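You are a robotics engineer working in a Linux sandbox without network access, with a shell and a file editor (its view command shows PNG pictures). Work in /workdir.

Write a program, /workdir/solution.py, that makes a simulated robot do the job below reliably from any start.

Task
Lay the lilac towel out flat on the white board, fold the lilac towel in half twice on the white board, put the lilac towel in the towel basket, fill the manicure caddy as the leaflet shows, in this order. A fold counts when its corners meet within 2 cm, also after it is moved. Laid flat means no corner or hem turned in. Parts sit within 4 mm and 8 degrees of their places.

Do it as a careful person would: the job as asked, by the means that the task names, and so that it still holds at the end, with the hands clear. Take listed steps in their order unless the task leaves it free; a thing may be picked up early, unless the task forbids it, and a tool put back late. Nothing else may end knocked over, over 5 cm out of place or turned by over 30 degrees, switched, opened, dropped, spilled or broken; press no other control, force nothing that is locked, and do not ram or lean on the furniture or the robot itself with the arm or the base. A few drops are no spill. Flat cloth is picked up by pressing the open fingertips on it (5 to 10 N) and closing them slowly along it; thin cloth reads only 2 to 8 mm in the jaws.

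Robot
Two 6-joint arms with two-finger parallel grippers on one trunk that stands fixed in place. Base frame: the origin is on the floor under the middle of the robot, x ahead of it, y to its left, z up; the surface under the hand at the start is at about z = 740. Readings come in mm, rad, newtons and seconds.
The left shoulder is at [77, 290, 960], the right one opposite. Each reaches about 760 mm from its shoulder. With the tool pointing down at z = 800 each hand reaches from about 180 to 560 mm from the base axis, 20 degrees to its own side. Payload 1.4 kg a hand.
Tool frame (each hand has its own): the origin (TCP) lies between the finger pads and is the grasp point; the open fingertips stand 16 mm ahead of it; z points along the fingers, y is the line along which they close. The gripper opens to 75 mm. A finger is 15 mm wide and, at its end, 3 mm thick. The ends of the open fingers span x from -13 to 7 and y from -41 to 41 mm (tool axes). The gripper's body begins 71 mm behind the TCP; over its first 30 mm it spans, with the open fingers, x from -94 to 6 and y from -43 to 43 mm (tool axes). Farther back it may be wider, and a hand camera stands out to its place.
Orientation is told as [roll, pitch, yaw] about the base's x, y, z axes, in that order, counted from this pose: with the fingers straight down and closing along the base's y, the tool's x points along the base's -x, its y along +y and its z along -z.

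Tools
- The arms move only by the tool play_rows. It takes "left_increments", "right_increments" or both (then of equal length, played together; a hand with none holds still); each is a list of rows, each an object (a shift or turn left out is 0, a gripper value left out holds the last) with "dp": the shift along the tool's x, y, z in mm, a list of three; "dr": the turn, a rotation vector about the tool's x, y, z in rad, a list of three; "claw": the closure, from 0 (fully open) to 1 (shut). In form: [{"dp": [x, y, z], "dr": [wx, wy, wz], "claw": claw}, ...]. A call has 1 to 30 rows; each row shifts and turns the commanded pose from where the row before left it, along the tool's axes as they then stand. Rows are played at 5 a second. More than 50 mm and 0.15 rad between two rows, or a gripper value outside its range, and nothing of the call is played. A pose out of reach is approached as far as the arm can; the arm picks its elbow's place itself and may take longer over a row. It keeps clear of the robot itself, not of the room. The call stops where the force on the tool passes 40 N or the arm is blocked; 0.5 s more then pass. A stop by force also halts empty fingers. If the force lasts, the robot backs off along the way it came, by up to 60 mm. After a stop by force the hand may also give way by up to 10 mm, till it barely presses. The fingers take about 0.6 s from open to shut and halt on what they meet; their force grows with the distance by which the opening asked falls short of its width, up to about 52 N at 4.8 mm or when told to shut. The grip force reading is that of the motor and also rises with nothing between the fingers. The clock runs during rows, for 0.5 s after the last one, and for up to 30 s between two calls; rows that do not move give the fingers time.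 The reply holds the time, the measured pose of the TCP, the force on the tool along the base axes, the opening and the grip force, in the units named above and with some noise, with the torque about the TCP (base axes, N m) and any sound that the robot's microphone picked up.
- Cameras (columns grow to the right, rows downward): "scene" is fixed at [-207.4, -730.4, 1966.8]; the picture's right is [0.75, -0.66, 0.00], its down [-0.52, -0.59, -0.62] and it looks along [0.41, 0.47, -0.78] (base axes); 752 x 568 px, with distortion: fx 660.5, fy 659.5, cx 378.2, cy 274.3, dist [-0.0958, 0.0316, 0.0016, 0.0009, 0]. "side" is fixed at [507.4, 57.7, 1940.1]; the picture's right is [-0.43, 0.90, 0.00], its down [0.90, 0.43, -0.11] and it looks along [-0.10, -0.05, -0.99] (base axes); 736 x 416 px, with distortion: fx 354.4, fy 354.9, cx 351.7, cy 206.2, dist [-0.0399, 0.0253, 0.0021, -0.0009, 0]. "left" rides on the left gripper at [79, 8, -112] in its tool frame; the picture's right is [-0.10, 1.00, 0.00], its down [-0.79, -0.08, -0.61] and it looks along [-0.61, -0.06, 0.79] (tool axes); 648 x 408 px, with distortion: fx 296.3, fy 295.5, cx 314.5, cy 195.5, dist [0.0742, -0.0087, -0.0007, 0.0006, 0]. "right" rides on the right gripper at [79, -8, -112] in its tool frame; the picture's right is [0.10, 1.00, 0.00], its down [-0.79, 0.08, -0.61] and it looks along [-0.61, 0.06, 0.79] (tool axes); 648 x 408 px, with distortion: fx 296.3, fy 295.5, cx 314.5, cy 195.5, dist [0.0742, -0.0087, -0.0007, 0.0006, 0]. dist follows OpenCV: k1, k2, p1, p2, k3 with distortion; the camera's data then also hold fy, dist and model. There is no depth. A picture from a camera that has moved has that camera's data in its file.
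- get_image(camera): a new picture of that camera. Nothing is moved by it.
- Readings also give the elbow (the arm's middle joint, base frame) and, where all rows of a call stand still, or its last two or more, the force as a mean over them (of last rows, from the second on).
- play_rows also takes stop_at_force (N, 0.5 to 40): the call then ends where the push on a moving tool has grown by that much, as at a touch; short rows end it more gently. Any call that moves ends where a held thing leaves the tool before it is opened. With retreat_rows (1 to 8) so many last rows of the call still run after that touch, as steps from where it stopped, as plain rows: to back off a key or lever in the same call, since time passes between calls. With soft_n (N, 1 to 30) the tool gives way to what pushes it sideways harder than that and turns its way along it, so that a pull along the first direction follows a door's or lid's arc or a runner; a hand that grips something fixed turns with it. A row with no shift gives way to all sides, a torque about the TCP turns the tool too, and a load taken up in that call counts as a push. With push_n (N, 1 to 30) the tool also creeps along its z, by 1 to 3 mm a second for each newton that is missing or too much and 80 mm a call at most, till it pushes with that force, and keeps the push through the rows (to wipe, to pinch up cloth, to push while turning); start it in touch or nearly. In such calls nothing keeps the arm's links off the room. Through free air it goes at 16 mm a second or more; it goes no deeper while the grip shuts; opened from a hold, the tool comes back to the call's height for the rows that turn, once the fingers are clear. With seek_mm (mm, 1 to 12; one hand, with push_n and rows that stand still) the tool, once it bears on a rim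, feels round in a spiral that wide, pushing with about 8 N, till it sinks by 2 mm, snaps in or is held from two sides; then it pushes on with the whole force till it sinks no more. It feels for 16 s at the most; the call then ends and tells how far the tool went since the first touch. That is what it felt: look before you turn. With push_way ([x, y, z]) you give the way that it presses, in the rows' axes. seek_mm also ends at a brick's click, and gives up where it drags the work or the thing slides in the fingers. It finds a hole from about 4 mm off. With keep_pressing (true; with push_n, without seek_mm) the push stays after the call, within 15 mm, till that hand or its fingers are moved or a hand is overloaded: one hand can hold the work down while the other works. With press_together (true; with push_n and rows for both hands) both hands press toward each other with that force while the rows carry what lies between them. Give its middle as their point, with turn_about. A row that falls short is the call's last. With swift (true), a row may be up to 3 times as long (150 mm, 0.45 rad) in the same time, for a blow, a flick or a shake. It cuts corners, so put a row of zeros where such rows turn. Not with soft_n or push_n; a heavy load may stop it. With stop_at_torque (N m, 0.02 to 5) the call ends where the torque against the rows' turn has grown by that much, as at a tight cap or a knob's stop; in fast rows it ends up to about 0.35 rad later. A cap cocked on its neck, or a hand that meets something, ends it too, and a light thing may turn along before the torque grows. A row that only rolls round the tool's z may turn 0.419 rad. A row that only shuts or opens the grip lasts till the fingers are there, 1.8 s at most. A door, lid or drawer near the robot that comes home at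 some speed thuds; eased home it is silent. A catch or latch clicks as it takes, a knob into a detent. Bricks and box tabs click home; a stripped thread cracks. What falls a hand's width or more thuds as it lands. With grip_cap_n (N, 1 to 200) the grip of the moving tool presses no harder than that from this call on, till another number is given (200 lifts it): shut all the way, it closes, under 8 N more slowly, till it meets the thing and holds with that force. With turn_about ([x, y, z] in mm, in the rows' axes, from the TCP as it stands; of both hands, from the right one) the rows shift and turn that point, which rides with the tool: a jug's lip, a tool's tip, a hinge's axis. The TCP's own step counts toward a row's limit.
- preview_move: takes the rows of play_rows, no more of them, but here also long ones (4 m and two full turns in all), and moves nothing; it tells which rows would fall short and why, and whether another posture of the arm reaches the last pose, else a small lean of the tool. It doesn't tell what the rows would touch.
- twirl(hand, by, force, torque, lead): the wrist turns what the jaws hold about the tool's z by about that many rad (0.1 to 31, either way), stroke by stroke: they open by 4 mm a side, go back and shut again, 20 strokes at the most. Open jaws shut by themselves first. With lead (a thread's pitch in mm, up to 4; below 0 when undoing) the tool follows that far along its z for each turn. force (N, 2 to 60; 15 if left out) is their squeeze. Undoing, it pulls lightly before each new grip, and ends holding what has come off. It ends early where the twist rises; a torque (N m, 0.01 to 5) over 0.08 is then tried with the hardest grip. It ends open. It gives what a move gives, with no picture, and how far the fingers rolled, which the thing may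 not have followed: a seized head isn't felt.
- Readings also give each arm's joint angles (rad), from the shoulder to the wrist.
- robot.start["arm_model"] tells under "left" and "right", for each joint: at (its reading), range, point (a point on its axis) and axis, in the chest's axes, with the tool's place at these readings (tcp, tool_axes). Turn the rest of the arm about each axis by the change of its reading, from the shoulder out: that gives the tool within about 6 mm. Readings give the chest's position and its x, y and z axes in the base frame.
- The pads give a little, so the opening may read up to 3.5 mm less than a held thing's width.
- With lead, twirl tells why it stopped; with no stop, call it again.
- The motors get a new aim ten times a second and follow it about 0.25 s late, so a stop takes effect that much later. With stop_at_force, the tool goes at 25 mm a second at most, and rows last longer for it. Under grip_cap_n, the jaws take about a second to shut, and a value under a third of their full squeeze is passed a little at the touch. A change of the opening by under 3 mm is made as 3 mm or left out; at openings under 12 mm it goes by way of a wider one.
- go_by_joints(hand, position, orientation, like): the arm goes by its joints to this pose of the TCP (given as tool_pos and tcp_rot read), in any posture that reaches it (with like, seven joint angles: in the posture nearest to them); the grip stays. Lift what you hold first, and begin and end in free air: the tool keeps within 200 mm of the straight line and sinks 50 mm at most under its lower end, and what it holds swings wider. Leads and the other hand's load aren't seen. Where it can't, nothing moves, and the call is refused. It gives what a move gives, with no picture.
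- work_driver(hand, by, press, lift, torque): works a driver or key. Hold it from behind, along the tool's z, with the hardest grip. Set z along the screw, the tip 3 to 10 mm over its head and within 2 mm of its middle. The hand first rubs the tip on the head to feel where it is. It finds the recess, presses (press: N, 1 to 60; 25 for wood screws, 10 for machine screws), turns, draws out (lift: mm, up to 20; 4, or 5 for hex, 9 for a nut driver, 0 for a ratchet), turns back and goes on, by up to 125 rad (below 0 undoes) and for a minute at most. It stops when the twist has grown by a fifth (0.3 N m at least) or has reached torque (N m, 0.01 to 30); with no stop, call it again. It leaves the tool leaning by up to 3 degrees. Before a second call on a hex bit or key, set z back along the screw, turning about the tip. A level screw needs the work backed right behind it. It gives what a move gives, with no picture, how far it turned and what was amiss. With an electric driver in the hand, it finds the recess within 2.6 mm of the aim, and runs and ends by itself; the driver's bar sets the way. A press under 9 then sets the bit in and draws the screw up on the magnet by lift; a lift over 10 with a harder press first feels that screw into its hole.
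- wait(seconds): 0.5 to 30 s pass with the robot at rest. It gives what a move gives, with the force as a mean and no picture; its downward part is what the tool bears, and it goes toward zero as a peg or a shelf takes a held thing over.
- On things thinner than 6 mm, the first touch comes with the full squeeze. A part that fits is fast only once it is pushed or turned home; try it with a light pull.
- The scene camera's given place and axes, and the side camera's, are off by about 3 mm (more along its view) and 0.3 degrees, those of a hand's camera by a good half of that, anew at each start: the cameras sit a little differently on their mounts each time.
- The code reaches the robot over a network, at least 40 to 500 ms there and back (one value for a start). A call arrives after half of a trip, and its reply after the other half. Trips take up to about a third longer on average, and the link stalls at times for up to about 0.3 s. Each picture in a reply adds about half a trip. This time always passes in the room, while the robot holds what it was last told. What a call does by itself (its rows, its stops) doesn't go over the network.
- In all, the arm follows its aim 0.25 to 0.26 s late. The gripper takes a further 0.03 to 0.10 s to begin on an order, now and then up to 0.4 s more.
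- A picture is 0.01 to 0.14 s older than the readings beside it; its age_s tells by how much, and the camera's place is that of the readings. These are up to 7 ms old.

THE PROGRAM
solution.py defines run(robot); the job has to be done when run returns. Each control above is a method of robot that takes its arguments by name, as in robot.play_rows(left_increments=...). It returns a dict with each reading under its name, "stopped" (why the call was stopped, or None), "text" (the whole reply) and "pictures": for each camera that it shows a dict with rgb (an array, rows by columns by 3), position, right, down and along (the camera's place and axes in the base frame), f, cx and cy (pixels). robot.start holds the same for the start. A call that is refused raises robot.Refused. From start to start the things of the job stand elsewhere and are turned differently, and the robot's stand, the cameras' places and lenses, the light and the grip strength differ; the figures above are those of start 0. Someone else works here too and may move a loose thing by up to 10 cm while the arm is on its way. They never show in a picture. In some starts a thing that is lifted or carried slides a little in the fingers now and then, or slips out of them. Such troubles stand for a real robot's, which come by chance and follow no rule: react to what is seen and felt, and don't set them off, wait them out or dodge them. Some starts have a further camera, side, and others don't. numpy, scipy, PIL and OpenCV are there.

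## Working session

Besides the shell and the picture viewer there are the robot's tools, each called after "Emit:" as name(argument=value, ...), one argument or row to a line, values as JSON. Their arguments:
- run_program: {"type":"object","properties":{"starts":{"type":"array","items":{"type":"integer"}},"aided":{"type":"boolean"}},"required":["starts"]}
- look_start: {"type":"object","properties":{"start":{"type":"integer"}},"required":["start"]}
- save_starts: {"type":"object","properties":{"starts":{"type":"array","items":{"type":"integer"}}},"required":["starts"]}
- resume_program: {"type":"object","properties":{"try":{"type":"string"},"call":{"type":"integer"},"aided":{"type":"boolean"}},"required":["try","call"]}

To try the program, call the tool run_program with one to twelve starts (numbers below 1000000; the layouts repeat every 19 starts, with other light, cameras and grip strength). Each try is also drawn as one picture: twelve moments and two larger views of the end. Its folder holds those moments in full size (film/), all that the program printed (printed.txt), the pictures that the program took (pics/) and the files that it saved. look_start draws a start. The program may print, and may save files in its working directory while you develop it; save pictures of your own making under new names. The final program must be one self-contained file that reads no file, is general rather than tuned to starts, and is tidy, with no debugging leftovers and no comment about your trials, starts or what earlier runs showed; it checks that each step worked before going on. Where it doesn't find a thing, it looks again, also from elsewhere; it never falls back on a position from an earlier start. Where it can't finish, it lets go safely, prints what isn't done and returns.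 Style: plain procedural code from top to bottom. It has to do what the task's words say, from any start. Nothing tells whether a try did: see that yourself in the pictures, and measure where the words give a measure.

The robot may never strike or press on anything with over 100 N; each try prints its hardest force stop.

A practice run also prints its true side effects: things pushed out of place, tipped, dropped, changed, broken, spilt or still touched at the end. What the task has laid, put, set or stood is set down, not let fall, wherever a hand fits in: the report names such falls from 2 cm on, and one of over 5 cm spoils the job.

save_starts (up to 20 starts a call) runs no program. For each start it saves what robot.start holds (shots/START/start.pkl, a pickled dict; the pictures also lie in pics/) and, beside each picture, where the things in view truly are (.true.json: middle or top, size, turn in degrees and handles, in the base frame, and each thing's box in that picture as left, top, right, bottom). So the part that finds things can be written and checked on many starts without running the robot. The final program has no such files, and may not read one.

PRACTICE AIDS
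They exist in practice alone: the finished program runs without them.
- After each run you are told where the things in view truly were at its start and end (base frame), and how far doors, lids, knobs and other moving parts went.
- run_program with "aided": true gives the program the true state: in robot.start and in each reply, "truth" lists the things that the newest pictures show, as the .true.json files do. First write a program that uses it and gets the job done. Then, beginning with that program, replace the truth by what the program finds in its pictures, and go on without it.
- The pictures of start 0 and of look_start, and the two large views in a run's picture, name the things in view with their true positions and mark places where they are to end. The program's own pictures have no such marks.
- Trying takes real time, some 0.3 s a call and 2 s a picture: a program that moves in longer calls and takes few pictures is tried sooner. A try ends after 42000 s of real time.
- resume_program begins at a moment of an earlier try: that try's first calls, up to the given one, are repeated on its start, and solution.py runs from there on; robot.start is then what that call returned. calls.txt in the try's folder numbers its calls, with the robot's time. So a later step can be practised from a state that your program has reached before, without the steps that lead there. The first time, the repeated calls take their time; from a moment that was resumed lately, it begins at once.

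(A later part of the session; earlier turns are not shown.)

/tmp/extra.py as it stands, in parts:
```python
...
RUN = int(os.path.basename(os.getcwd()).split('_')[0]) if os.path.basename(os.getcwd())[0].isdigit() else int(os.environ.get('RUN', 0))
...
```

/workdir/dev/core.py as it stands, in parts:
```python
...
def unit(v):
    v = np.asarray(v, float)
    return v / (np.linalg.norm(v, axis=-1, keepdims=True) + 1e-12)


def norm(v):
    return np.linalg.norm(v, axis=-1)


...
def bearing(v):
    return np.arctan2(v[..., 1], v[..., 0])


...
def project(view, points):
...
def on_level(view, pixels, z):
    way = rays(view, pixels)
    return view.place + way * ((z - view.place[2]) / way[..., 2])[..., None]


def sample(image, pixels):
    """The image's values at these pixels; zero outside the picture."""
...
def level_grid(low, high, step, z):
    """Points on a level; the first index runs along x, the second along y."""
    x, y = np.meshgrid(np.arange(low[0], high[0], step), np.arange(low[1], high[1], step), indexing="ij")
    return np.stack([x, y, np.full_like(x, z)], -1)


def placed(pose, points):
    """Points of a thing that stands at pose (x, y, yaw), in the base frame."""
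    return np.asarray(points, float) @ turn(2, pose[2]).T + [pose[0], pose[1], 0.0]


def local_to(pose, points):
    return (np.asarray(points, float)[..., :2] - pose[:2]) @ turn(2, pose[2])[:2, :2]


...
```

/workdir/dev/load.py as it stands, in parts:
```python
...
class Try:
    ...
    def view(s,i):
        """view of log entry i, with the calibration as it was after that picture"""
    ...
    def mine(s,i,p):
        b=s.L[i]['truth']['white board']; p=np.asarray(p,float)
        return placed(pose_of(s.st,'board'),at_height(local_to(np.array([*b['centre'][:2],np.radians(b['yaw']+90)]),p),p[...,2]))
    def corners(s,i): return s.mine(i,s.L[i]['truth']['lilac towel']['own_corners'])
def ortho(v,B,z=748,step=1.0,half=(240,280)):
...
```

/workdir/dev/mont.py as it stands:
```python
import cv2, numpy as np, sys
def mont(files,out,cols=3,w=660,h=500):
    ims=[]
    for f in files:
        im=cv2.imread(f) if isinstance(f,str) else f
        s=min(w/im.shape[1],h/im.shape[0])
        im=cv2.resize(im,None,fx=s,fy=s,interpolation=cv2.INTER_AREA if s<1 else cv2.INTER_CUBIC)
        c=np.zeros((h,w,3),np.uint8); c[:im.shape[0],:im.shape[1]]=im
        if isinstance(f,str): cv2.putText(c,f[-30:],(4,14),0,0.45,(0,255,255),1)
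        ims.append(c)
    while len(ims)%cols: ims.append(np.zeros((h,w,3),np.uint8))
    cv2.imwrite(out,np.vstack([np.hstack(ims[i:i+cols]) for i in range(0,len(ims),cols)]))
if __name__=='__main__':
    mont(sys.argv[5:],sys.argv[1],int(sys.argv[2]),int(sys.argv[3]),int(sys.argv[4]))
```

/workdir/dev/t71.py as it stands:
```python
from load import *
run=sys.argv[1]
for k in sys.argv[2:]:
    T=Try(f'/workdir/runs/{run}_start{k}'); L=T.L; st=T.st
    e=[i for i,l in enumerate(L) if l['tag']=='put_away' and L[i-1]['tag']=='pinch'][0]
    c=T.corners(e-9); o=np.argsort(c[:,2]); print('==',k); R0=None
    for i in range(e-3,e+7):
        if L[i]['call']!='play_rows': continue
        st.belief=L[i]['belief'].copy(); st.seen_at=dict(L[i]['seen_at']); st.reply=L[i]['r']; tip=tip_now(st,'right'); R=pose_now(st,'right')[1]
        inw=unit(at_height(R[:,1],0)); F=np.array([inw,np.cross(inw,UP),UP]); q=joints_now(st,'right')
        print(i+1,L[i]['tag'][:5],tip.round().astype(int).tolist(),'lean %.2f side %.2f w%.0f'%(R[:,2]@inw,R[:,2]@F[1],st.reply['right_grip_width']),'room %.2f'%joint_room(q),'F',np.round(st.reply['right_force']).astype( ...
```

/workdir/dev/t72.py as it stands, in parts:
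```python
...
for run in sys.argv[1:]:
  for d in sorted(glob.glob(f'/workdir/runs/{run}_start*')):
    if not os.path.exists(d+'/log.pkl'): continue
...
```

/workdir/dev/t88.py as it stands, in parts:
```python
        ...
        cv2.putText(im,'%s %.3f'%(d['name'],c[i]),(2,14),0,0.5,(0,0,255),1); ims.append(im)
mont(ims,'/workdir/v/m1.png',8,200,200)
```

```bash
cd /workdir; python3 dev/t71.py 030 175 177 180 184 197 181 183 2>&1 | grep -v in_ba | cut -c1-150; cat > dev/t89.py <<'E'
from load import *
# end views, raw crops round the corner: t89.py RUN tag
run,tag=sys.argv[1:3]; ims=[]
for d in sorted(glob.glob(f'/workdir/runs/{run}_start*')):
    T=Try(d); L=T.L
    for j in T.shots:
        if L[j]['tag']!=tag: continue
        v=T.view(j); c=T.corners(j); box=T.mine(j,L[j]['truth']['lilac towel']['corners'])[:,:2]; m=box.mean(0)
        ways=unit(box-np.roll(box,1,0)); a=ways[norm(box-np.roll(box,1,0)).argmax()]; a=a*np.sign(a@(m-c[:,:2].mean(0)))
        pose=np.r_[m,bearing(a)]; g=placed(pose,level_grid((-135,-100),(15,100),0.63,755)); im=sample(v.rgb,project(v,g))[...,::-1]
        ref=np.median(im[170:220,120:200].reshape(-1,3),0); im=np.clip(im/ref*190,0,255).astype(np.uint8).copy()
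        for p in c:
            q=(local_to(pose,on_level(v,project(v,p),755))+(135,100))/0.63
            cv2.circle(im,(int(q[1]),int(q[0])),2,[(255,0,0),(0,160,0),(0,200,255),(0,0,255)][int((c[:,2]<p[2]).sum())],-1)
        e=v.place-c.mean(0); e=np.r_[local_to(np.r_[0,0,pose[2]],e),e[2]]
        cv2.putText(im,'%d %d %s'%(T.k,norm(c[:,None,:2]-c[None,:,:2]).max(),e.round().astype(int).tolist()),(3,230),0,0.5,(0,0,200),1); ims.append(im)
h,w=ims[0].shape[:2]; mont(ims,'/workdir/v/m1.png',4,w,h)
E
python3 dev/t89.py 030 'snap basket end'
```

```text
== 175
110 pinch [489, -82, 748] lean 0.27 side 0.14 w51 room 0.74 F [1, 0, 14] [-6, 36, 0] [-10, 35, 6] [4, 32, 19] [-10, 23, 23]
111 pinch [487, -77, 750] lean 0.50 side 0.12 w8 room 0.85 F [0, -6, 17] [-12, 32, -2] [-9, 35, 10] [-10, 32, 26] [-17, 22, 29]
112 pinch [485, -76, 778] lean 0.29 side 0.14 w8 room 0.75 F [2, 0, -1] [-13, 29, 1] [-6, 33, 8] [-4, 29, 22] [-10, 19, 27]
113 put_a [480, 27, 979] lean 0.38 side 0.40 w8 room 0.42 F [4, 2, 1] [-14, 27, 6] [-10, 29, 13] [-9, 22, 26] [-14, 10, 27]
114 put_a [239, -307, 996] lean -0.11 side 0.11 w7 room 0.05 F [1, 1, 0] [-47, 60, -130] [-7, 32, 10] [2, 27, 21] [-1, 23, 29]
115 put_a [373, -264, 764] lean 0.28 side 0.14 w7 room 0.52 F [0, 0, 0] [69, 12, -6] [-14, 33, 5] [-10, 25, 24] [-15, 21, 28]
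116 put_a [375, -263, 754] lean 0.27 side 0.15 w7 room 0.53 F [0, -1, 5] [70, 11, 3] [-15, 34, 4] [-9, 25, 25] [-13, 21, 29]
117 put_a [377, -264, 751] lean 0.34 side 0.15 w50 room 0.46 F [-6, 0, 8] [76, 14, 6] [-4, 36, -3] [-6, 34, 11] [-20, 24, 12]
118 put_a [393, -261, 826] lean 0.29 side 0.15 w51 room 0.26 F [0, 1, -1] [92, 13, -69] [11, 35, -78] [9, 34, -64] [-5, 22, -63]
== 177
108 pinch [469, -144, 751] lean 0.27 side 0.14 w51 room 0.97 F [2, 0, 16] [-5, 37, -3] [-12, 33, 6] [-11, 30, 17] [3, 33, 17]
109 pinch [470, -137, 752] lean 0.51 side 0.13 w9 room 0.99 F [-2, -6, 16] [-6, 32, -5] [-7, 30, 7] [-15, 27, 24] [-11, 32, 26]
110 pinch [469, -134, 781] lean 0.30 side 0.14 w8 room 0.91 F [0, -1, -1] [-15, 30, -12] [-5, 28, 4] [-9, 25, 24] [-5, 30, 23]
111 put_a [479, -32, 980] lean 0.35 side 0.25 w8 room 0.33 F [1, 0, 0] [-13, 32, -7] [-6, 28, 6] [-11, 23, 25] [-8, 27, 25]
112 put_a [429, -401, 991] lean 0.28 side -0.05 w8 room 0.31 F [-2, 1, -2] [-12, 25, -9] [-1, 22, 1] [-5, 25, 20] [0, 32, 17]
113 put_a [295, -439, 765] lean 0.29 side -0.06 w7 room 0.49 F [0, 0, 5] [41, 58, -16] [1, 21, 1] [-3, 23, 21] [1, 31, 18]
114 put_a [293, -440, 762] lean 0.28 side -0.04 w7 room 0.48 F [-1, 0, 10] [43, 58, -13] [2, 20, 2] [-2, 22, 21] [2, 30, 18]
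115 put_a [277, -439, 754] lean 0.30 side -0.05 w50 room 0.42 F [4, -2, 5] [63, 58, -5] [10, 24, -6] [7, 26, 2] [12, 31, 6]
116 put_a [260, -437, 830] lean 0.29 side -0.05 w51 room 0.48 F [1, 2, -2] [81, 61, -82] [25, 29, -82] [22, 30, -75] [28, 35, -67]
== 180
110 pinch [487, -119, 749] lean 0.27 side 0.14 w51 room 0.83 F [3, 0, 15] [-4, 38, -1] [-11, 36, 6] [1, 22, 18] [-12, 26, 20]
111 pinch [483, -112, 752] lean 0.51 side 0.12 w8 room 0.90 F [2, -6, 17] [-11, 35, -5] [-12, 34, 1] [-12, 26, 23] [-17, 25, 25]
112 pinch [481, -110, 779] lean 0.30 side 0.14 w8 room 0.79 F [0, 0, -1] [-16, 33, -8] [-6, 34, 5] [-6, 23, 19] [-11, 22, 23]
113 put_a [472, -7, 979] lean 0.35 side 0.31 w8 room 0.35 F [-2, -1, -3] [-13, 33, -2] [-8, 32, 9] [-7, 20, 22] [-12, 18, 25]
114 put_a [235, -347, 996] lean -0.09 side 0.03 w7 room 0.05 F [2, 0, 1] [-8, 75, -192] [-4, 37, 1] [3, 26, 16] [0, 31, 21]
115 put_a [368, -305, 766] lean 0.28 side 0.14 w7 room 0.42 F [0, 0, 2] [58, 45, -18] [-11, 34, 4] [-7, 19, 20] [-11, 25, 24]
116 put_a [371, -306, 757] lean 0.27 side 0.15 w7 room 0.41 F [-1, 0, 5] [59, 47, -9] [-12, 34, 5] [-6, 21, 21] [-11, 26, 25]
117 put_a [371, -304, 752] lean 0.34 side 0.15 w50 room 0.42 F [-5, 0, 8] [66, 45, -4] [2, 36, -4] [0, 23, 8] [-17, 29, 7]
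118 put_a [388, -303, 826] lean 0.29 side 0.15 w51 room 0.28 F [0, 0, -1] [82, 46, -78] [15, 38, -78] [14, 26, -66] [-4, 31, -66]
== 184
109 pinch [488, -130, 751] lean 0.27 side 0.14 w50 room 0.81 F [-4, 0, 17] [-3, 35, -3] [-12, 36, 3] [0, 26, 15] [-14, 31, 18]
110 pinch [488, -124, 754] lean 0.51 side 0.13 w8 room 0.93 F [2, -4, 17] [-15, 32, -6] [-10, 35, 9] [-12, 23, 24] [-21, 25, 31]
111 pinch [485, -122, 782] lean 0.30 side 0.14 w7 room 0.74 F [0, 0, 0] [-16, 28, -10] [-7, 33, 7] [-7, 21, 22] [-14, 23, 31]
112 put_a [484, -21, 981] lean 0.35 side 0.30 w7 room 0.29 F [-4, -2, -2] [-15, 30, -4] [-10, 33, 12] [-9, 19, 24] [-16, 19, 33]
113 put_a [237, -388, 995] lean -0.12 side -0.04 w7 room 0.06 F [1, 0, 0] [2, 62, -198] [-2, 40, 4] [4, 26, 18] [3, 35, 27]
114 put_a [372, -351, 762] lean 0.28 side 0.15 w7 room 0.35 F [0, -1, 1] [60, 49, -14] [-10, 37, 6] [-7, 20, 23] [-12, 27, 31]
115 put_a [375, -352, 756] lean 0.27 side 0.15 w7 room 0.35 F [1, 0, 6] [64, 49, -8] [-9, 38, 6] [-5, 21, 23] [-10, 28, 32]
116 put_a [375, -351, 754] lean 0.34 side 0.15 w51 room 0.36 F [-5, 0, 10] [76, 47, -6] [3, 36, -6] [1, 27, 7] [-15, 34, 9]
117 put_a [391, -351, 827] lean 0.29 side 0.15 w51 room 0.19 F [0, 0, -1] [93, 49, -79] [18, 39, -79] [15, 32, -67] [-1, 37, -66]
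== 197
110 pinch [484, -110, 748] lean 0.27 side 0.13 w51 room 0.89 F [1, 1, 14] [-4, 37, 0] [-12, 33, 9] [-4, 30, 16] [6, 27, 19]
111 pinch [480, -102, 749] lean 0.51 side 0.10 w9 room 0.98 F [1, -5, 17] [-19, 34, -1] [-13, 28, 16] [-15, 29, 23] [-12, 31, 24]
112 pinch [479, -100, 778] lean 0.30 side 0.14 w7 room 0.87 F [0, 0, -2] [-28, 35, -30] [-8, 26, 14] [-9, 26, 21] [-6, 27, 21]
113 put_a [478, 3, 978] lean 0.36 side 0.31 w7 room 0.35 F [-3, -2, -2] [-85, 101, -187] [-11, 21, 17] [-12, 20, 24] [-9, 22, 24]
114 put_a [500, -360, 990] lean 0.28 side 0.15 w7 room 0.35 F [-2, 0, -1] [27, 61, -205] [-3, 19, 17] [-4, 19, 25] [-1, 26, 23]
115 put_a [366, -385, 764] lean 0.29 side 0.15 w7 room 0.44 F [0, 0, 3] [10, 46, -16] [-2, 20, 16] [-3, 20, 24] [1, 26, 23]
116 put_a [362, -383, 759] lean 0.27 side 0.15 w7 room 0.44 F [0, 0, 8] [13, 48, -11] [0, 22, 17] [0, 22, 25] [3, 28, 24]
117 put_a [344, -381, 751] lean 0.27 side 0.14 w51 room 0.36 F [4, 0, 7] [42, 44, -3] [1, 23, 1] [3, 19, 13] [13, 26, 18]
118 put_a [328, -378, 828] lean 0.29 side 0.14 w52 room 0.41 F [0, 0, -1] [55, 45, -80] [13, 25, -74] [15, 24, -65] [27, 30, -58]
== 181
112 pinch [473, -190, 754] lean 0.27 side 0.15 w50 room 0.98 F [-2, 0, 17] [-3, 32, -6] [-12, 27, 0] [-9, 31, 13] [7, 31, 12]
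113 pinch [479, -183, 757] lean 0.51 side 0.16 w8 room 0.95 F [-2, -5, 19] [-2, 30, 0] [-7, 17, 10] [-13, 25, 25] [-6, 30, 20]
114 pinch [479, -181, 785] lean 0.30 side 0.14 w8 room 0.89 F [-2, -1, -1] [-2, 27, -5] [-3, 16, 8] [-8, 24, 24] [-2, 29, 17]
115 put_a [494, -78, 985] lean 0.35 side 0.26 w8 room 0.35 F [-2, -2, -2] [-4, 28, -2] [-5, 16, 9] [-11, 21, 26] [-4, 27, 19]
116 put_a [439, -435, 991] lean 0.28 side 0.16 w7 room 0.39 F [-1, 1, -2] [-2, 19, -10] [0, 8, 9] [-3, 17, 25] [3, 25, 16]
117 put_a [310, -476, 766] lean 0.30 side 0.16 w7 room 0.47 F [-1, 0, 5] [-2, 20, -7] [-1, 7, 9] [-4, 16, 26] [2, 24, 17]
118 put_a [310, -478, 762] lean 0.29 side 0.16 w7 room 0.48 F [-2, 3, 11] [0, 19, -5] [1, 6, 10] [-3, 15, 27] [3, 23, 18]
119 put_a [300, -477, 757] lean 0.32 side 0.14 w50 room 0.43 F [5, 0, 10] [8, 11, -9] [-4, 11, -4] [-2, 18, 11] [13, 24, 10]
120 put_a [283, -480, 832] lean 0.29 side 0.15 w51 room 0.52 F [1, 1, -1] [22, 12, -84] [10, 14, -79] [12, 22, -66] [29, 26, -63]
== 183
130 pinch [491, -163, 750] lean 0.27 side 0.14 w51 room 0.77 F [-1, 0, 16] [-7, 31, -2] [-11, 30, 4] [-9, 30, 12] [3, 27, 16]
131 pinch [498, -152, 751] lean 0.50 side 0.17 w7 room 0.89 F [0, -3, 14] [-13, 23, -4] [-13, 28, 11] [-14, 29, 19] [-13, 25, 23]
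132 pinch [499, -151, 778] lean 0.29 side 0.15 w7 room 0.68 F [0, -1, -1] [-15, 20, -7] [-9, 25, 10] [-8, 27, 17] [-7, 23, 21]
133 put_a [493, -47, 979] lean 0.34 side 0.32 w7 room 0.28 F [0, -1, -2] [-19, 18, -3] [-10, 24, 12] [-10, 24, 20] [-9, 19, 23]
134 put_a [537, -448, 991] lean 0.33 side 0.17 w7 room 0.20 F [-4, 1, -2] [-6, 21, -6] [-8, 25, 13] [-8, 30, 19] [-7, 27, 24]
135 put_a [406, -482, 765] lean 0.30 side 0.15 w7 room 0.85 F [0, 1, 2] [-7, 19, -3] [-6, 25, 13] [-6, 31, 19] [-5, 27, 23]
136 put_a [401, -478, 754] lean 0.27 side 0.14 w6 room 0.85 F [-1, 1, 7] [-3, 19, -3] [-6, 27, 14] [-6, 33, 20] [-5, 30, 24]
137 put_a [393, -478, 750] lean 0.29 side 0.14 w51 room 0.78 F [3, 0, 8] [17, 16, -1] [0, 25, 5] [3, 28, 15] [7, 29, 20]
138 put_a [377, -475, 823] lean 0.29 side 0.14 w51 room 0.81 F [0, 1, -1] [22, 24, -66] [10, 35, -61] [16, 36, -52] [22, 37, -45]
```

View /workdir/v/m1.png

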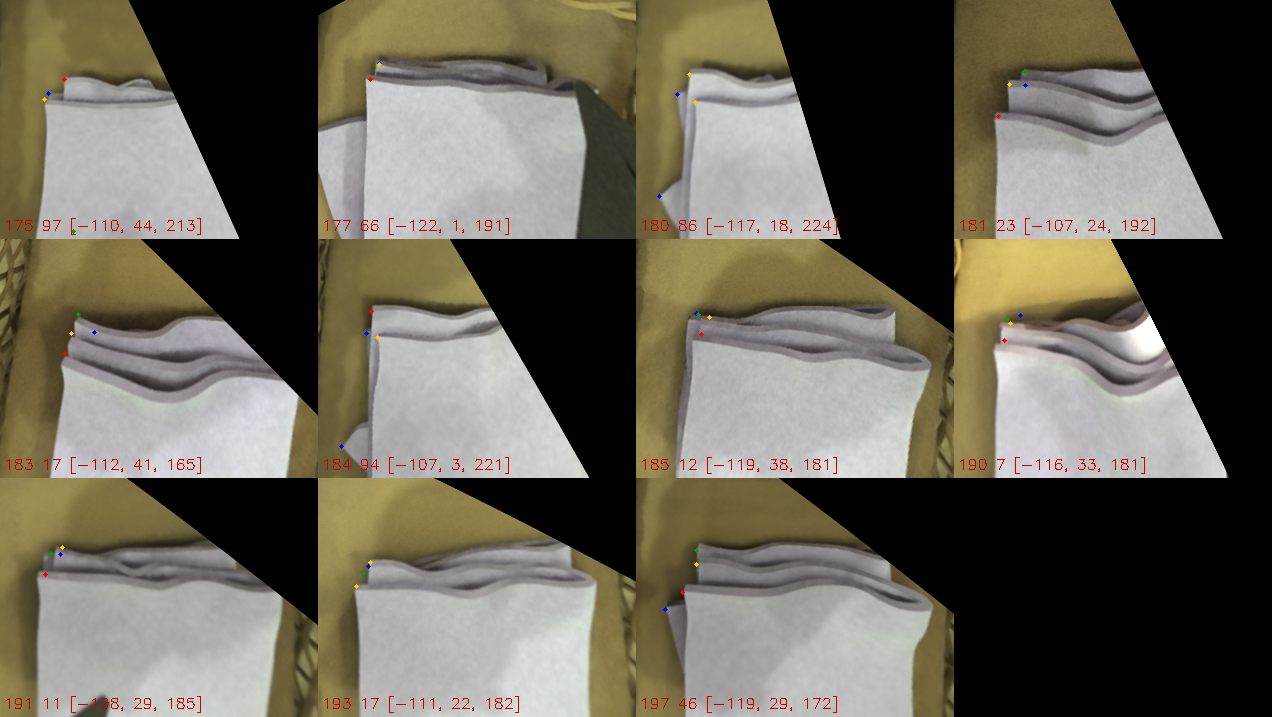

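```bash
cd /workdir; ls; ls src dev; diff -r src /tmp/src_029
```

```text
__pycache__
dev
pics
runs
shots
solution.py
src
start0
v
dev:
__pycache__
blind.py
build.py
cam.py
core.py
drag.py
e1.py
e10.py
e11.py
e12.py
e13.py
e14.py
e15.py
e16.py
e17.py
e2.py
e3.py
e4.py
e5.py
e6.py
e7.py
e8.py
e9.py
exp.py
fake.py
judge.py
kin.py
load.py
mk.sh
mont.py
queue.txt
res.sh
rig.py
show.sh
sol_026.py
sol_029.py
states.py
summ.py
t1.py
t10.py
t11.py
t12.py
t13.py
t14.py
t15.py
t16.py
t17.py
t18.py
t19.py
t2.py
t20.py
t21.py
t22.py
t23.py
t24.py
t25.py
t26.py
t27.py
t28.py
t29.py
t3.py
t30.py
t31.py
t32.py
t33.py
t34.py
t35.py
t36.py
t37.py
t38.py
t39.py
t4.py
t40.py
t41.py
t42.py
t43.py
t44.py
t45.py
t46.py
t47.py
t48.py
t49.py
t5.py
t50.py
t51.py
t52.py
t53.py
t54.py
t55.py
t56.py
t57.py
t58.py
t59.py
t6.py
t60.py
t61.py
t62.py
t63.py
t64.py
t65.py
t66.py
t67.py
t68.py
t69.py
t7.py
t70.py
t71.py
t72.py
t73.py
t74.py
t75.py
t76.py
t77.py
t78.py
t79.py
t8.py
t80.py
t81.py
t82.py
t83.py
t84.py
t85.py
t86.py
t87.py
t88.py
t89.py
t9.py
trial.py

src:
10_head.py
20_kin.py
30_cam.py
40_move.py
50_outline.py
60_pinch.py
62_flatten.py
64_fold.py
70_caddy.py
80_fill.py
90_run.py
diff -r src/40_move.py /tmp/src_029/40_move.py
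265,266c265,266
< def viewpoint(st, hand, points, things, distance=420.0, unlike=(), side=UP, width=0.0):
<     """A pose from which this hand's camera sees the points well: from about that side and distance."""
---
> def viewpoint(st, hand, points, things, distance=420.0, unlike=(), width=0.0):
>     """A pose from which this hand's camera sees the points well: steeply, from about that distance."""
286c286
<         score = (4 * seen.mean(1) - np.arccos(unit(away) @ side).mean(1)
---
>         score = (4 * seen.mean(1) - np.arccos(unit(away)[..., 2]).mean(1)
300c300
< def look_over(st, hand, points, views=(), distance=420.0, side=UP):
---
> def look_over(st, hand, points, views=(), distance=420.0):
303c303
<     swing_to(st, {hand: viewpoint(st, hand, points, things, distance, [view.place for view in views], side)}, things, {hand: 0.0})
---
>     swing_to(st, {hand: viewpoint(st, hand, points, things, distance, [view.place for view in views])}, things, {hand: 0.0})
diff -r src/64_fold.py /tmp/src_029/64_fold.py
4c4
< PLY_SETBACK = {"left": (0.0, 12.0), "right": (-2.0, -12.0)}
---
> PLY_SETBACK = {"left": (0.0, 8.0), "right": (-2.0, -4.0)}
7c7
< LAYING_IN = ((88, 0, 250), (90, 0, 170), (46, -13, 126), (-16, -30, 64), (-45, -38, 40), (-45, -38, 18))
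---
> LAYING_IN = ((88, 0, 250), (90, 0, 167), (46, -8, 126), (-16, -19, 64), (-45, -24, 40), (-45, -24, 18))
136c136
<         cost, found = least_costly(st, "right", placed(pose, [-85, -38, BOARD_Z + 10]), axes, np.abs(pitch), [], grip.width, 0.12)
---
>         cost, found = least_costly(st, "right", placed(pose, [-85, -24, BOARD_Z + 10]), axes, np.abs(pitch), [], grip.width, 0.12)
149c149
<     grip = plan_pinch(st, "right", corners[1, "right"] + 31 * unit(end), inward, 42.0, None, 15.0, 9.0, rock=2.0)
---
>     grip = plan_pinch(st, "right", corners[1, "right"] + 45 * unit(end), inward, 42.0, None, 15.0, 9.0, rock=2.0)
```

```bash
cd /workdir; cat src/64_fold.py
```

```text
# ---------------------------------------------------------------- folding the towel and putting it away

# In the second fold the inner ply runs ahead of the outer one, so the first fold sets it back: (short of the far hem, inward).
PLY_SETBACK = {"left": (0.0, 12.0), "right": (-2.0, -12.0)}

# The fingertips' way, in the basket's axes, from where the folded towel hangs over its far end to where it lies.
LAYING_IN = ((88, 0, 250), (90, 0, 170), (46, -13, 126), (-16, -30, 64), (-45, -38, 40), (-45, -38, 18))


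def arc(begin, end, axes, shares):
    """Spots on the arch over which a hem is carried from begin to just above end."""
    rise = 0.4 * norm((end - begin)[:2]) * np.interp(shares, (0, 0.25, 0.5, 0.8, 1), (0, 0.68, 1, 0.55, 0.1))
    return [(begin + share * (end - begin) + up * UP, axes) for share, up in zip(shares, rise)]


def fold_over(st, targets, offsets, pulls, height, sides=None):
    """Carry the pinched hems over to where they meet the target corners, as the cameras find those.

    offsets lead from each target to the fingertips' last place; pulls first draw the whole towel along.
    Where the target's sides are given, the free hand looks for it.
    """
    grips = dict(st.grips)
    begins = {hand: grip.tip + at_height(pulls[hand], 0) for hand, grip in grips.items()}
    targets = {hand: targets[hand] + pulls[hand] for hand in grips}

    def arcs(*shares):
        return {hand: arc(begins[hand], at_height(targets[hand] + offsets[hand], BOARD_Z + height), grip.axes, shares)
                for hand, grip in grips.items()}

    if not carry(st, {hand: [(begins[hand] + at_height(15 * grip.inward, 50), grip.axes)] + arcs(0.3, 0.5)[hand]
                      for hand, grip in grips.items()}, 14):
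        return False
    for within, shares in ((45, (0.8, 0.95)), (20, (1.0,))):
        for hand in grips:
            view = look_at_board(st, hand)
            if sides is None:
                found = corner_near(towel_map(st, view, CLOTH_Z + 3), targets[hand], within)
                if found is not None and unit(view.place - at_height(found, CLOTH_Z))[2] > 0.6:
                    targets[hand] = found
            elif shares[0] < 1:
                targets[hand] = corner_from_above(st, OTHER[hand], targets[hand], sides)
                park(st, [OTHER[hand]])
        if not carry(st, arcs(*shares), 12):
            return False
    settle(st, {hand: leaning(st, hand, *way[0], round_the_board(st)) for hand, way in arcs(1.0).items()}, 2.0, 2)
    return carry(st, {hand: [(at_height(targets[hand] + offsets[hand], BOARD_Z + height), grip.axes)] for hand, grip in grips.items()}, 8)


def fold_forward(st, corners):
    """Both hands lay the near hem on the far one, where they reach it well."""
    board, grips, hems = pose_of(st, "board"), {}, {}
    if local_to(board, (corners[0, "left"] + corners[1, "left"]) / 2)[1] > 197:
        return False
    for hand in HANDS:
        near, far = corners[0, hand], corners[1, hand]
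        hems[hand] = unit(corners[0, OTHER[hand]] - near)
        grips[hand] = plan_pinch(st, hand, near + HEM_INSET * hems[hand], square_to(hems[hand], far - near), HEM_DEPTH, near)
    if None in grips.values():
        return False
    if not pinch(st, grips):
        lay_back(st)
        return True
    far_hem = max(500.0 - board[0], -24.0) + 8
    pull = min(far_hem - np.mean([local_to(board, corners[1, hand])[0] for hand in HANDS]), 0) * heading(board[2])
    offsets = {}
    for hand, grip in grips.items():
        hem = unit(corners[1, OTHER[hand]] - corners[1, hand])
        short, inward = PLY_SETBACK[hand]
        offsets[hand] = ((grip.tip[:2] - grip.corner) @ hems[hand] + inward) * hem - (HEM_DEPTH + short) * square_to(hem, grip.inward)
    if fold_over(st, {hand: corners[1, hand] for hand in HANDS}, offsets, {hand: pull for hand in HANDS}, 17):
        brush_out(st, grips["left"].inward)
    else:
        lay_back(st)
    return True


def fold_across(st, corners):
    """The left hand lays the left end on the right one."""
    hem = unit(corners[1, "right"] - corners[1, "left"])
    back = square_to(hem, corners[0, "left"] - corners[1, "left"])
    park(st, ["right"])
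    corner = corner_from_above(st, "left", corners[1, "left"], np.array([hem, back]))
    grip = plan_pinch(st, "left", corner + 55 * back, hem, 55.0, None, 6.0, 9.0)
    if grip is None:
        return False
    if not pinch(st, {"left": grip}, 9.0, 25.0):
        lay_back(st)
        return True
    offset = (0.5 * (grip.tip[:2] - corner) @ back + 27) * back - 56 * hem
    left, right = local_to(pose_of(st, "board"), np.array([grip.edge, corners[1, "right"]]))[:, 1]
    out_of_reach = norm(corners[1, "right"] + offset - arm_base("left")[:2]) - 530
    pull = -np.clip(max(out_of_reach, -170 - right), 0, BOARD_SIZE[1] / 2 + 35 - left) * hem
    if fold_over(st, {"left": corners[1, "right"]}, {"left": offset}, {"left": pull}, 30, np.array([-hem, back])):
        let_go(st, ["left"], 45.0, -hem, ((0, 20), (45, 40), (60, 80)))
    else:
        lay_back(st)
    return True


def basket_in(st, view):
    """The basket's pose, or None: its wicker walls are rough and dark from foot to rim."""
    board, walls = pose_of(st, "board"), 1.0
    light = np.log(view.soft.sum(-1))
    for z in (BOARD_Z + 6, BASKET_RIM - 20, BASKET_RIM - 6):
        grid = level_grid(board[:2] - (330, 720), board[:2] + (300, -60), 2.0, z)
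        pixels = project(view, grid)
        level = sample(light, pixels)
        rough = cv2.GaussianBlur(np.abs(level - cv2.medianBlur(level, 5)), (0, 0), 1.5)
        dark = np.log(0.5 * st.white.sum()) - cv2.GaussianBlur(level, (0, 0), 1.0)
        walls = np.minimum(walls, in_sight(view, pixels) * np.clip(np.minimum(rough / 0.012, 1 + dark / 0.2), 0, 1))
    fit, pose = best_rectangle(walls, grid, BASKET_SIZE, ((-15, -3, 1), (6, 22, -0.5), (-42, -26, -0.5)), np.radians(np.arange(-90, 90, 3)))
    return pose if fit > 0.33 else None


def basket_points(pose):
    return placed(pose, level_grid((-160, -140), (161, 141), 40, BASKET_RIM).reshape(-1, 3))


def find_basket(st):
    """Look for the basket to the right of the board."""
    park(st, ["left"])
    views, st.basket = [], None
    for ahead, aside in ((-40, -390), (-40, -390), (60, -480), (-120, -480)):
        views.append(look_over(st, "right", basket_points([*placed(pose_of(st, "board"), [ahead, aside, 0])[:2], 0.0]), views))
        st.basket = basket_in(st, views[-1])
        if st.basket is not None:
            return
    raise GiveUp("the towel basket is not to be seen")


def plan_laying_in(st, grip):
    """Of the two ways round that the towel fits the basket, the handier one: the basket's pose for it, and the tool's axes."""
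    options, pitch = [], np.arange(-8, 9) * 0.05
    for pose in (st.basket, st.basket + [0, 0, np.pi]):
        axes = turned(grip, grip.inward, heading(pose[2])) @ turn(1, pitch)
        cost, found = least_costly(st, "right", placed(pose, [-85, -38, BOARD_Z + 10]), axes, np.abs(pitch), [], grip.width, 0.12)
        if found is not None:
            options.append((cost - 0.1 * np.cos(pose[2]), pose, found[1]))
    if not options:
        raise GiveUp("the towel basket is out of reach")
    return min(options, key=lambda item: item[0])[1:]


def put_away(st, corners):
    """The right hand takes the folded towel by its open end, so that its corners stay together, and lays it in the basket."""
    find_basket(st)
    end = corners[0, "right"] - corners[1, "right"]
    inward = square_to(end, corners[1, "left"] - corners[1, "right"])
    grip = plan_pinch(st, "right", corners[1, "right"] + 31 * unit(end), inward, 42.0, None, 15.0, 9.0, rock=2.0)
    if grip is None:
        return False
    basket, axes = plan_laying_in(st, grip)
    spots = [(placed(basket, [x, y, BOARD_Z + up]), axes) for x, y, up in LAYING_IN]
    if (pinch(st, {"right": grip}, 15.0, 35.0)
            and carry(st, {"right": [(grip.tip + at_height(ahead * inward, up), grip.axes) for ahead, up in ((46, 108), (108, 234))]}, 16)
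            and carry(st, {"right": spots[:1]}, 17) and carry(st, {"right": spots[1:]}, 13)):
        unpinch(st, "right", heading(basket[2]), axes)
    else:
        lay_back(st)
    return True


def in_basket(st):
    """Whether the towel lies within the basket, still in its folded shape."""
    views = []
    while len(views) < 3:
        views.append(look_over(st, "right", basket_points(st.basket), views))
        if as_rectangle(st, views[-1], 2, st.basket + [0, 0, np.pi / 2], BASKET_SIZE[::-1] - 8):
            return True
    return False


def shape_of(st, towel, reached):
    """The towel's stage and corners, or None. Where a fold's outline does not fit, look again from elsewhere."""
    views = [towel.view]
    for hand in ("left", None):
        for stage in range(reached, -1, -1):
            corners = as_rectangle(st, views[-1], stage, pose_of(st, "board"))
            if corners is not None:
                return stage, corners
        if hand and reached > 0:
            edge = outline(towel)[0][::8]
            points = at_height(np.r_[edge + 45 * unit(edge - edge.mean(0)), (edge + edge.mean(0)) / 2], CLOTH_Z)
            hand = "left" if edge[:, 1].mean() > 40 else "right"
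            park(st, [OTHER[hand]])
            views.append(look_over(st, hand, points, views, 400.0))
    return None


def tend_towel(st):
    """Look at the towel and take the step that its shape calls for, till it lies folded in the basket."""
    steps, reached = (fold_forward, fold_across, put_away), 0
    for _ in range(40):
        towel = see_towel(st)
        note_white(st, [towel.view])
        stage, corners = shape_of(st, towel, reached) or (None, None)
        try:
            if corners is not None and steps[stage](st, corners):
                if stage == 2 and in_basket(st):
                    return
                reached, st.rounds, st.widest, st.hints = min(stage + 1, 2), 0, 0.0, []
            else:
                reached = 0
                open_up(st, towel)
        except OutOfReach:
            set_down(st)
    raise GiveUp("the towel does not get flat and folded")
```

```bash
cd /workdir; cat src/10_head.py src/50_outline.py
```

```text
"""Flatten, fold and put away the lilac towel, then fill the manicure caddy.

Lengths are in mm, angles in rad, places in the base frame. The hand cameras do the seeing. The white
board and the caddy have known shapes, so every picture of them also corrects the arms' readings.
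"""
from types import SimpleNamespace

import cv2
import numpy as np
from scipy import ndimage
from scipy.spatial.transform import Rotation

HANDS = ("left", "right")
SIDE = {"left": 1.0, "right": -1.0}
OTHER = {"left": "right", "right": "left"}
UP = np.array([0.0, 0.0, 1.0])

TABLE_Z = 740.0
BOARD_Z = 745.0
BOARD_SIZE = np.array([360.0, 440.0])
BASKET_SIZE = np.array([280.0, 240.0])
BASKET_RIM = 784.0
SHELF_TOP = 876.0
SHELF_SIZE = np.array([304.0, 900.0])


class GiveUp(Exception):
    """A step cannot be finished."""


class OutOfReach(GiveUp):
    """The arm has no pose for what is asked."""


# ---------------------------------------------------------------- seeing the towel

TOWEL_LONG, TOWEL_SHORT = 366.0, 274.0
CLOTH_Z = 748.0
CELL = 2.0

# Flat, halved and quartered: the outline's sides, its height, and the length beyond which one half overhangs the other.
SHAPES = (((TOWEL_SHORT + 3, TOWEL_LONG + 3), CLOTH_Z, 400.0), ((140.0, TOWEL_LONG), 753.0, 400.0), ((143.0, 186.0), 762.0, 187.0))


def towel_map(st, view, z=CLOTH_Z):
    """The towel as this view shows it on a level about the board: its mask, what is in sight, and its shading."""
    middle = pose_of(st, "board")[:2]
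    grid = level_grid(middle - (320, 600), middle + (320, 380), CELL, z)
    pixels = project(view, grid)
    colours = sample(view.soft, pixels)
    seen = in_sight(view, pixels) & (unit(view.place - grid)[..., 2] > 0.35)
    score = cv2.GaussianBlur(lilac(colours), (0, 0), 0.7)
    cool = seen & (warmth(colours) < 0.45)
    near = cool & (np.abs(grid[..., 0] - middle[0]) < 220) & (grid[..., 1] < middle[1] + 230)
    mask = np.zeros(seen.shape, bool)
    if (score[near] > 0.2).sum() > 200:
        cloth = np.median(score[near & (score > 0.16)])
        labels, count = ndimage.label(ndimage.binary_opening(cool & (score > cloth - 0.17)))
        sizes = ndimage.sum(near, labels, np.arange(1, count + 1))
        mask = ndimage.binary_fill_holes(np.isin(labels, 1 + np.flatnonzero(sizes > 0.2 * sizes.max(initial=0))))
    return SimpleNamespace(grid=grid[..., :2], mask=mask, seen=seen, shade=np.log(colours.sum(-1) + 1), view=view,
                           area=mask.sum() * CELL ** 2)


def read_map(towel, layer, points):
    return sample(layer, ((np.asarray(points)[..., :2] - towel.grid[0, 0]) / CELL)[..., ::-1])


def outline(towel):
    """Points 2 mm apart round the towel, counterclockwise, and which of them are true edge, not the end of sight."""
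    fine = cv2.resize(cv2.GaussianBlur(towel.mask.astype(np.float32), (0, 0), 0.6), None, fx=2, fy=2) > 0.4
    contours = cv2.findContours(fine.astype(np.uint8), cv2.RETR_EXTERNAL, cv2.CHAIN_APPROX_NONE)[0]
    if not contours:
        return np.zeros((0, 2)), np.zeros(0, bool)
    points = towel.grid[0, 0] + (max(contours, key=len)[:, 0, ::-1] - 0.5) * CELL / 2
    points = ndimage.gaussian_filter1d(points, 1.5, axis=0, mode="wrap")
    if cv2.contourArea(points.astype(np.float32), True) < 0:
        points = points[::-1]
    run = np.r_[0, np.cumsum(norm(np.diff(points, axis=0)))]
    points = np.stack([np.interp(np.arange(0, run[-1], 2.0), run, column) for column in points.T], -1)
    return points, read_map(towel, ndimage.binary_erosion(towel.seen, iterations=2), points) > 0.9


def fit_line(points):
    middle = points.mean(0)
    way = np.linalg.svd(points - middle, full_matrices=False)[2][0]
    return middle, way * np.sign(way @ (points[-1] - points[0]))


def cross(a, b):
    return a[..., 0] * b[..., 1] - a[..., 1] * b[..., 0]


def towel_corners(towel):
    """The outline's corners: place, the ways and straight lengths of the two sides, and how like a hem's corner each is."""
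    points, real = outline(towel)
    if len(points) < 80:
        return []
    ahead, behind = np.roll(points, -13, 0) - points, np.roll(points, 13, 0) - points
    angle = (bearing(behind) - bearing(ahead)) % (2 * np.pi)
    corners = []
    for index in np.flatnonzero((angle == ndimage.minimum_filter1d(angle, 19, mode="wrap")) & (angle < 2.35) & real):
        lines, lengths = [], []
        for sense in (1, -1):
            chosen = (index + sense * np.arange(4, min(200, len(points) // 2))) % len(points)
            side, count = points[chosen], 12
            while count < len(side) and real[chosen[count]]:
                middle, way = fit_line(side[:count + 1])
                if np.abs(cross(side[:count + 1] - middle, way)).max() > 2.2 + 0.022 * count:
                    break
                count += 3
            lines.append((fit_line(side[:min(count, 28)]), fit_line(side[:count])[1]))
            lengths.append(2.0 * count + 6 if real[chosen[:9]].all() else 0.0)
        ((a, a_way), a_far), ((b, b_way), b_far) = lines
        place = a + a_way * cross(b - a, b_way) / (cross(a_way, b_way) + 1e-9)
        blunt = norm(points - place).min()
        if blunt > 14:
            place = points[index]
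        opening = (bearing(b_way) - bearing(a_way)) % (2 * np.pi)
        inside = place + np.arange(7, 46, 2.0)[:, None, None] * a_way + np.arange(7, 46, 2.0)[None, :, None] * b_way
        rough = np.percentile(norm(np.stack(np.gradient(read_map(towel, towel.shade, inside), 2.0), -1)), 95)
        flaws = ((opening - np.pi / 2) / 0.2) ** 2 + (max(blunt - 3, 0) / 4) ** 2 + (max(rough - 0.004, 0) / 0.008) ** 2
        flaws += sum((max(75 - length, 0) / 35) ** 2 for length in lengths)
        corners.append(SimpleNamespace(place=place, sides=np.array([a_far, b_far]), lengths=np.array(lengths), opening=opening,
                                       inward=unit(a_way + b_way), like=1 / (1 + flaws)))
    return corners


def corner_near(towel, place, within):
    """The place of the outline's corner that is nearest to this one, or None."""
    places = [corner.place for corner in towel_corners(towel) if corner.opening > 1.0 and norm(corner.place - place) < within]
    return min(places, key=lambda found: norm(found - place), default=None)


def corner_from_above(st, hand, place, sides):
    """Where two sides of the halved towel meet near this place, by a look down on it. sides: their ways from the corner.

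    From beyond a side, the lower ply makes the outline; from within, the upper one.
    """
    view = look_over(st, hand, at_height(place + (rectangle((110, 110)) + 25) @ sides, BOARD_Z), distance=300.0)
    for along, across in (sides, sides[::-1]):
        edge, real = outline(towel_map(st, view, CLOTH_Z + 11 * ((view.place[:2] - place) @ across > 0)))
        local = (edge[real] - place) @ np.linalg.inv([along, across])
        beside = local[(np.abs(local[:, 0] - 55) < 25) & (np.abs(local[:, 1]) < 35), 1]
        if len(beside) > 12:
            place = place + np.median(beside) * across
    return place


def see_towel(st, tries=3):
    """A map of the whole towel, from further places if the first picture does not show all of it."""
    views, best, points, misses = [], (0.0, None), board_points(st), 0
    for hand in ("right", "left", "right", "left") if tries else ():
        park(st, [OTHER[hand]])
        loosen(st, "board", 1.0)
        view = look_over(st, hand, points, views)
        views.append(view)
        misses = (misses + 1) * (not st.board_seen)
        if misses == 2:
            locate_board(st, views)
            return see_towel(st, tries - 1)
        if misses and best[1] is None:
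            continue
        towel = towel_map(st, view)
        if towel.area < 12000:
            points = board_points(st) - [0, 300 * (hand == "left"), 0]
            continue
        edge, real = outline(towel)
        best = max(best, (real.mean(), towel), key=lambda item: item[0])
        if best[0] > 0.98:
            break
        points = at_height(edge.mean(0) + (edge[::8] - edge.mean(0)) * 1.3, CLOTH_Z)
    if best[1] is None:
        raise GiveUp("the towel is not to be seen")
    return best[1]


def four_corners(edge, pose):
    """Where the sides of a roughly square outline meet, and the points of those sides; or None."""
    tips = [(local_to(pose, edge) @ way).argmax() for way in rectangle((2, 2))]
    sides = [edge[np.arange(a, b + len(edge) * (b < a)) % len(edge)] for a, b in zip(tips, np.roll(tips, -1))]
    if min(map(len, sides)) < 40:
        return None
    places = []
    for before, after in zip(sides[-1:] + sides[:-1], sides):
        (a, a_way), (b, b_way) = fit_line(before[-40:-6]), fit_line(after[6:40])
        places.append(a + a_way * cross(b - a, b_way) / (cross(a_way, b_way) + 1e-9))
    return np.array(places), sides


def flaws_of(towel, places, sides, stage, pose, room):
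    """How far an outline is from the shape of this stage, lying squarely within this room; 1 is the limit for each."""
    size, z, longest = SHAPES[stage]
    ends, eye = np.roll(places, -1, 0), towel.view.place
    spans = local_to(pose, places) - local_to(pose, ends)
    slant = abs((eye[:2] - places.mean(0)) @ heading(pose[2] + np.pi / 2)) / (eye[2] - z)
    furrows = (ndimage.grey_closing(towel.shade, 7) - towel.shade)[ndimage.distance_transform_edt(towel.mask) > 19]
    return {"creased": (furrows > 0.13).sum() / 25,
            "area": abs(towel.area / np.prod(size) - 1) * size[0] / 13,
            "size": np.abs(norm(spans) - np.tile(size, 2)).max() / 21,
            "long": (norm(spans[1::2]).mean() - 9 * slant) / longest,
            "skew": abs(norm(places[0] - places[2]) - norm(places[1] - places[3])) / 42,
            "blunt": max(norm(side[0] - place) for side, place in zip(sides, places)) / 16,
            "bent": max(np.abs(cross(side - a, unit(b - a))).max() for side, a, b in zip(sides, places, ends)) / 18,
            "turned": np.abs(spans[1::2, 0]).max() / size[1] / 0.2,
            "off": (2 * np.abs(local_to(pose, np.concatenate(sides))) / room).max()}


def as_rectangle(st, view, stage, pose, room=BOARD_SIZE + 16):
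    """The towel's corners by (far, hand), if it shows as the smooth rectangle that it is after so many folds; else None."""
    towel = towel_map(st, view, SHAPES[stage][1])
    edge = outline(towel)[0]
    found = four_corners(edge, pose) if len(edge) >= 80 else None
    if found is None or max(flaws_of(towel, *found, stage, pose, room).values()) >= 1:
        return None
    return dict(zip(((1, "left"), (0, "left"), (0, "right"), (1, "right")), found[0]))
```

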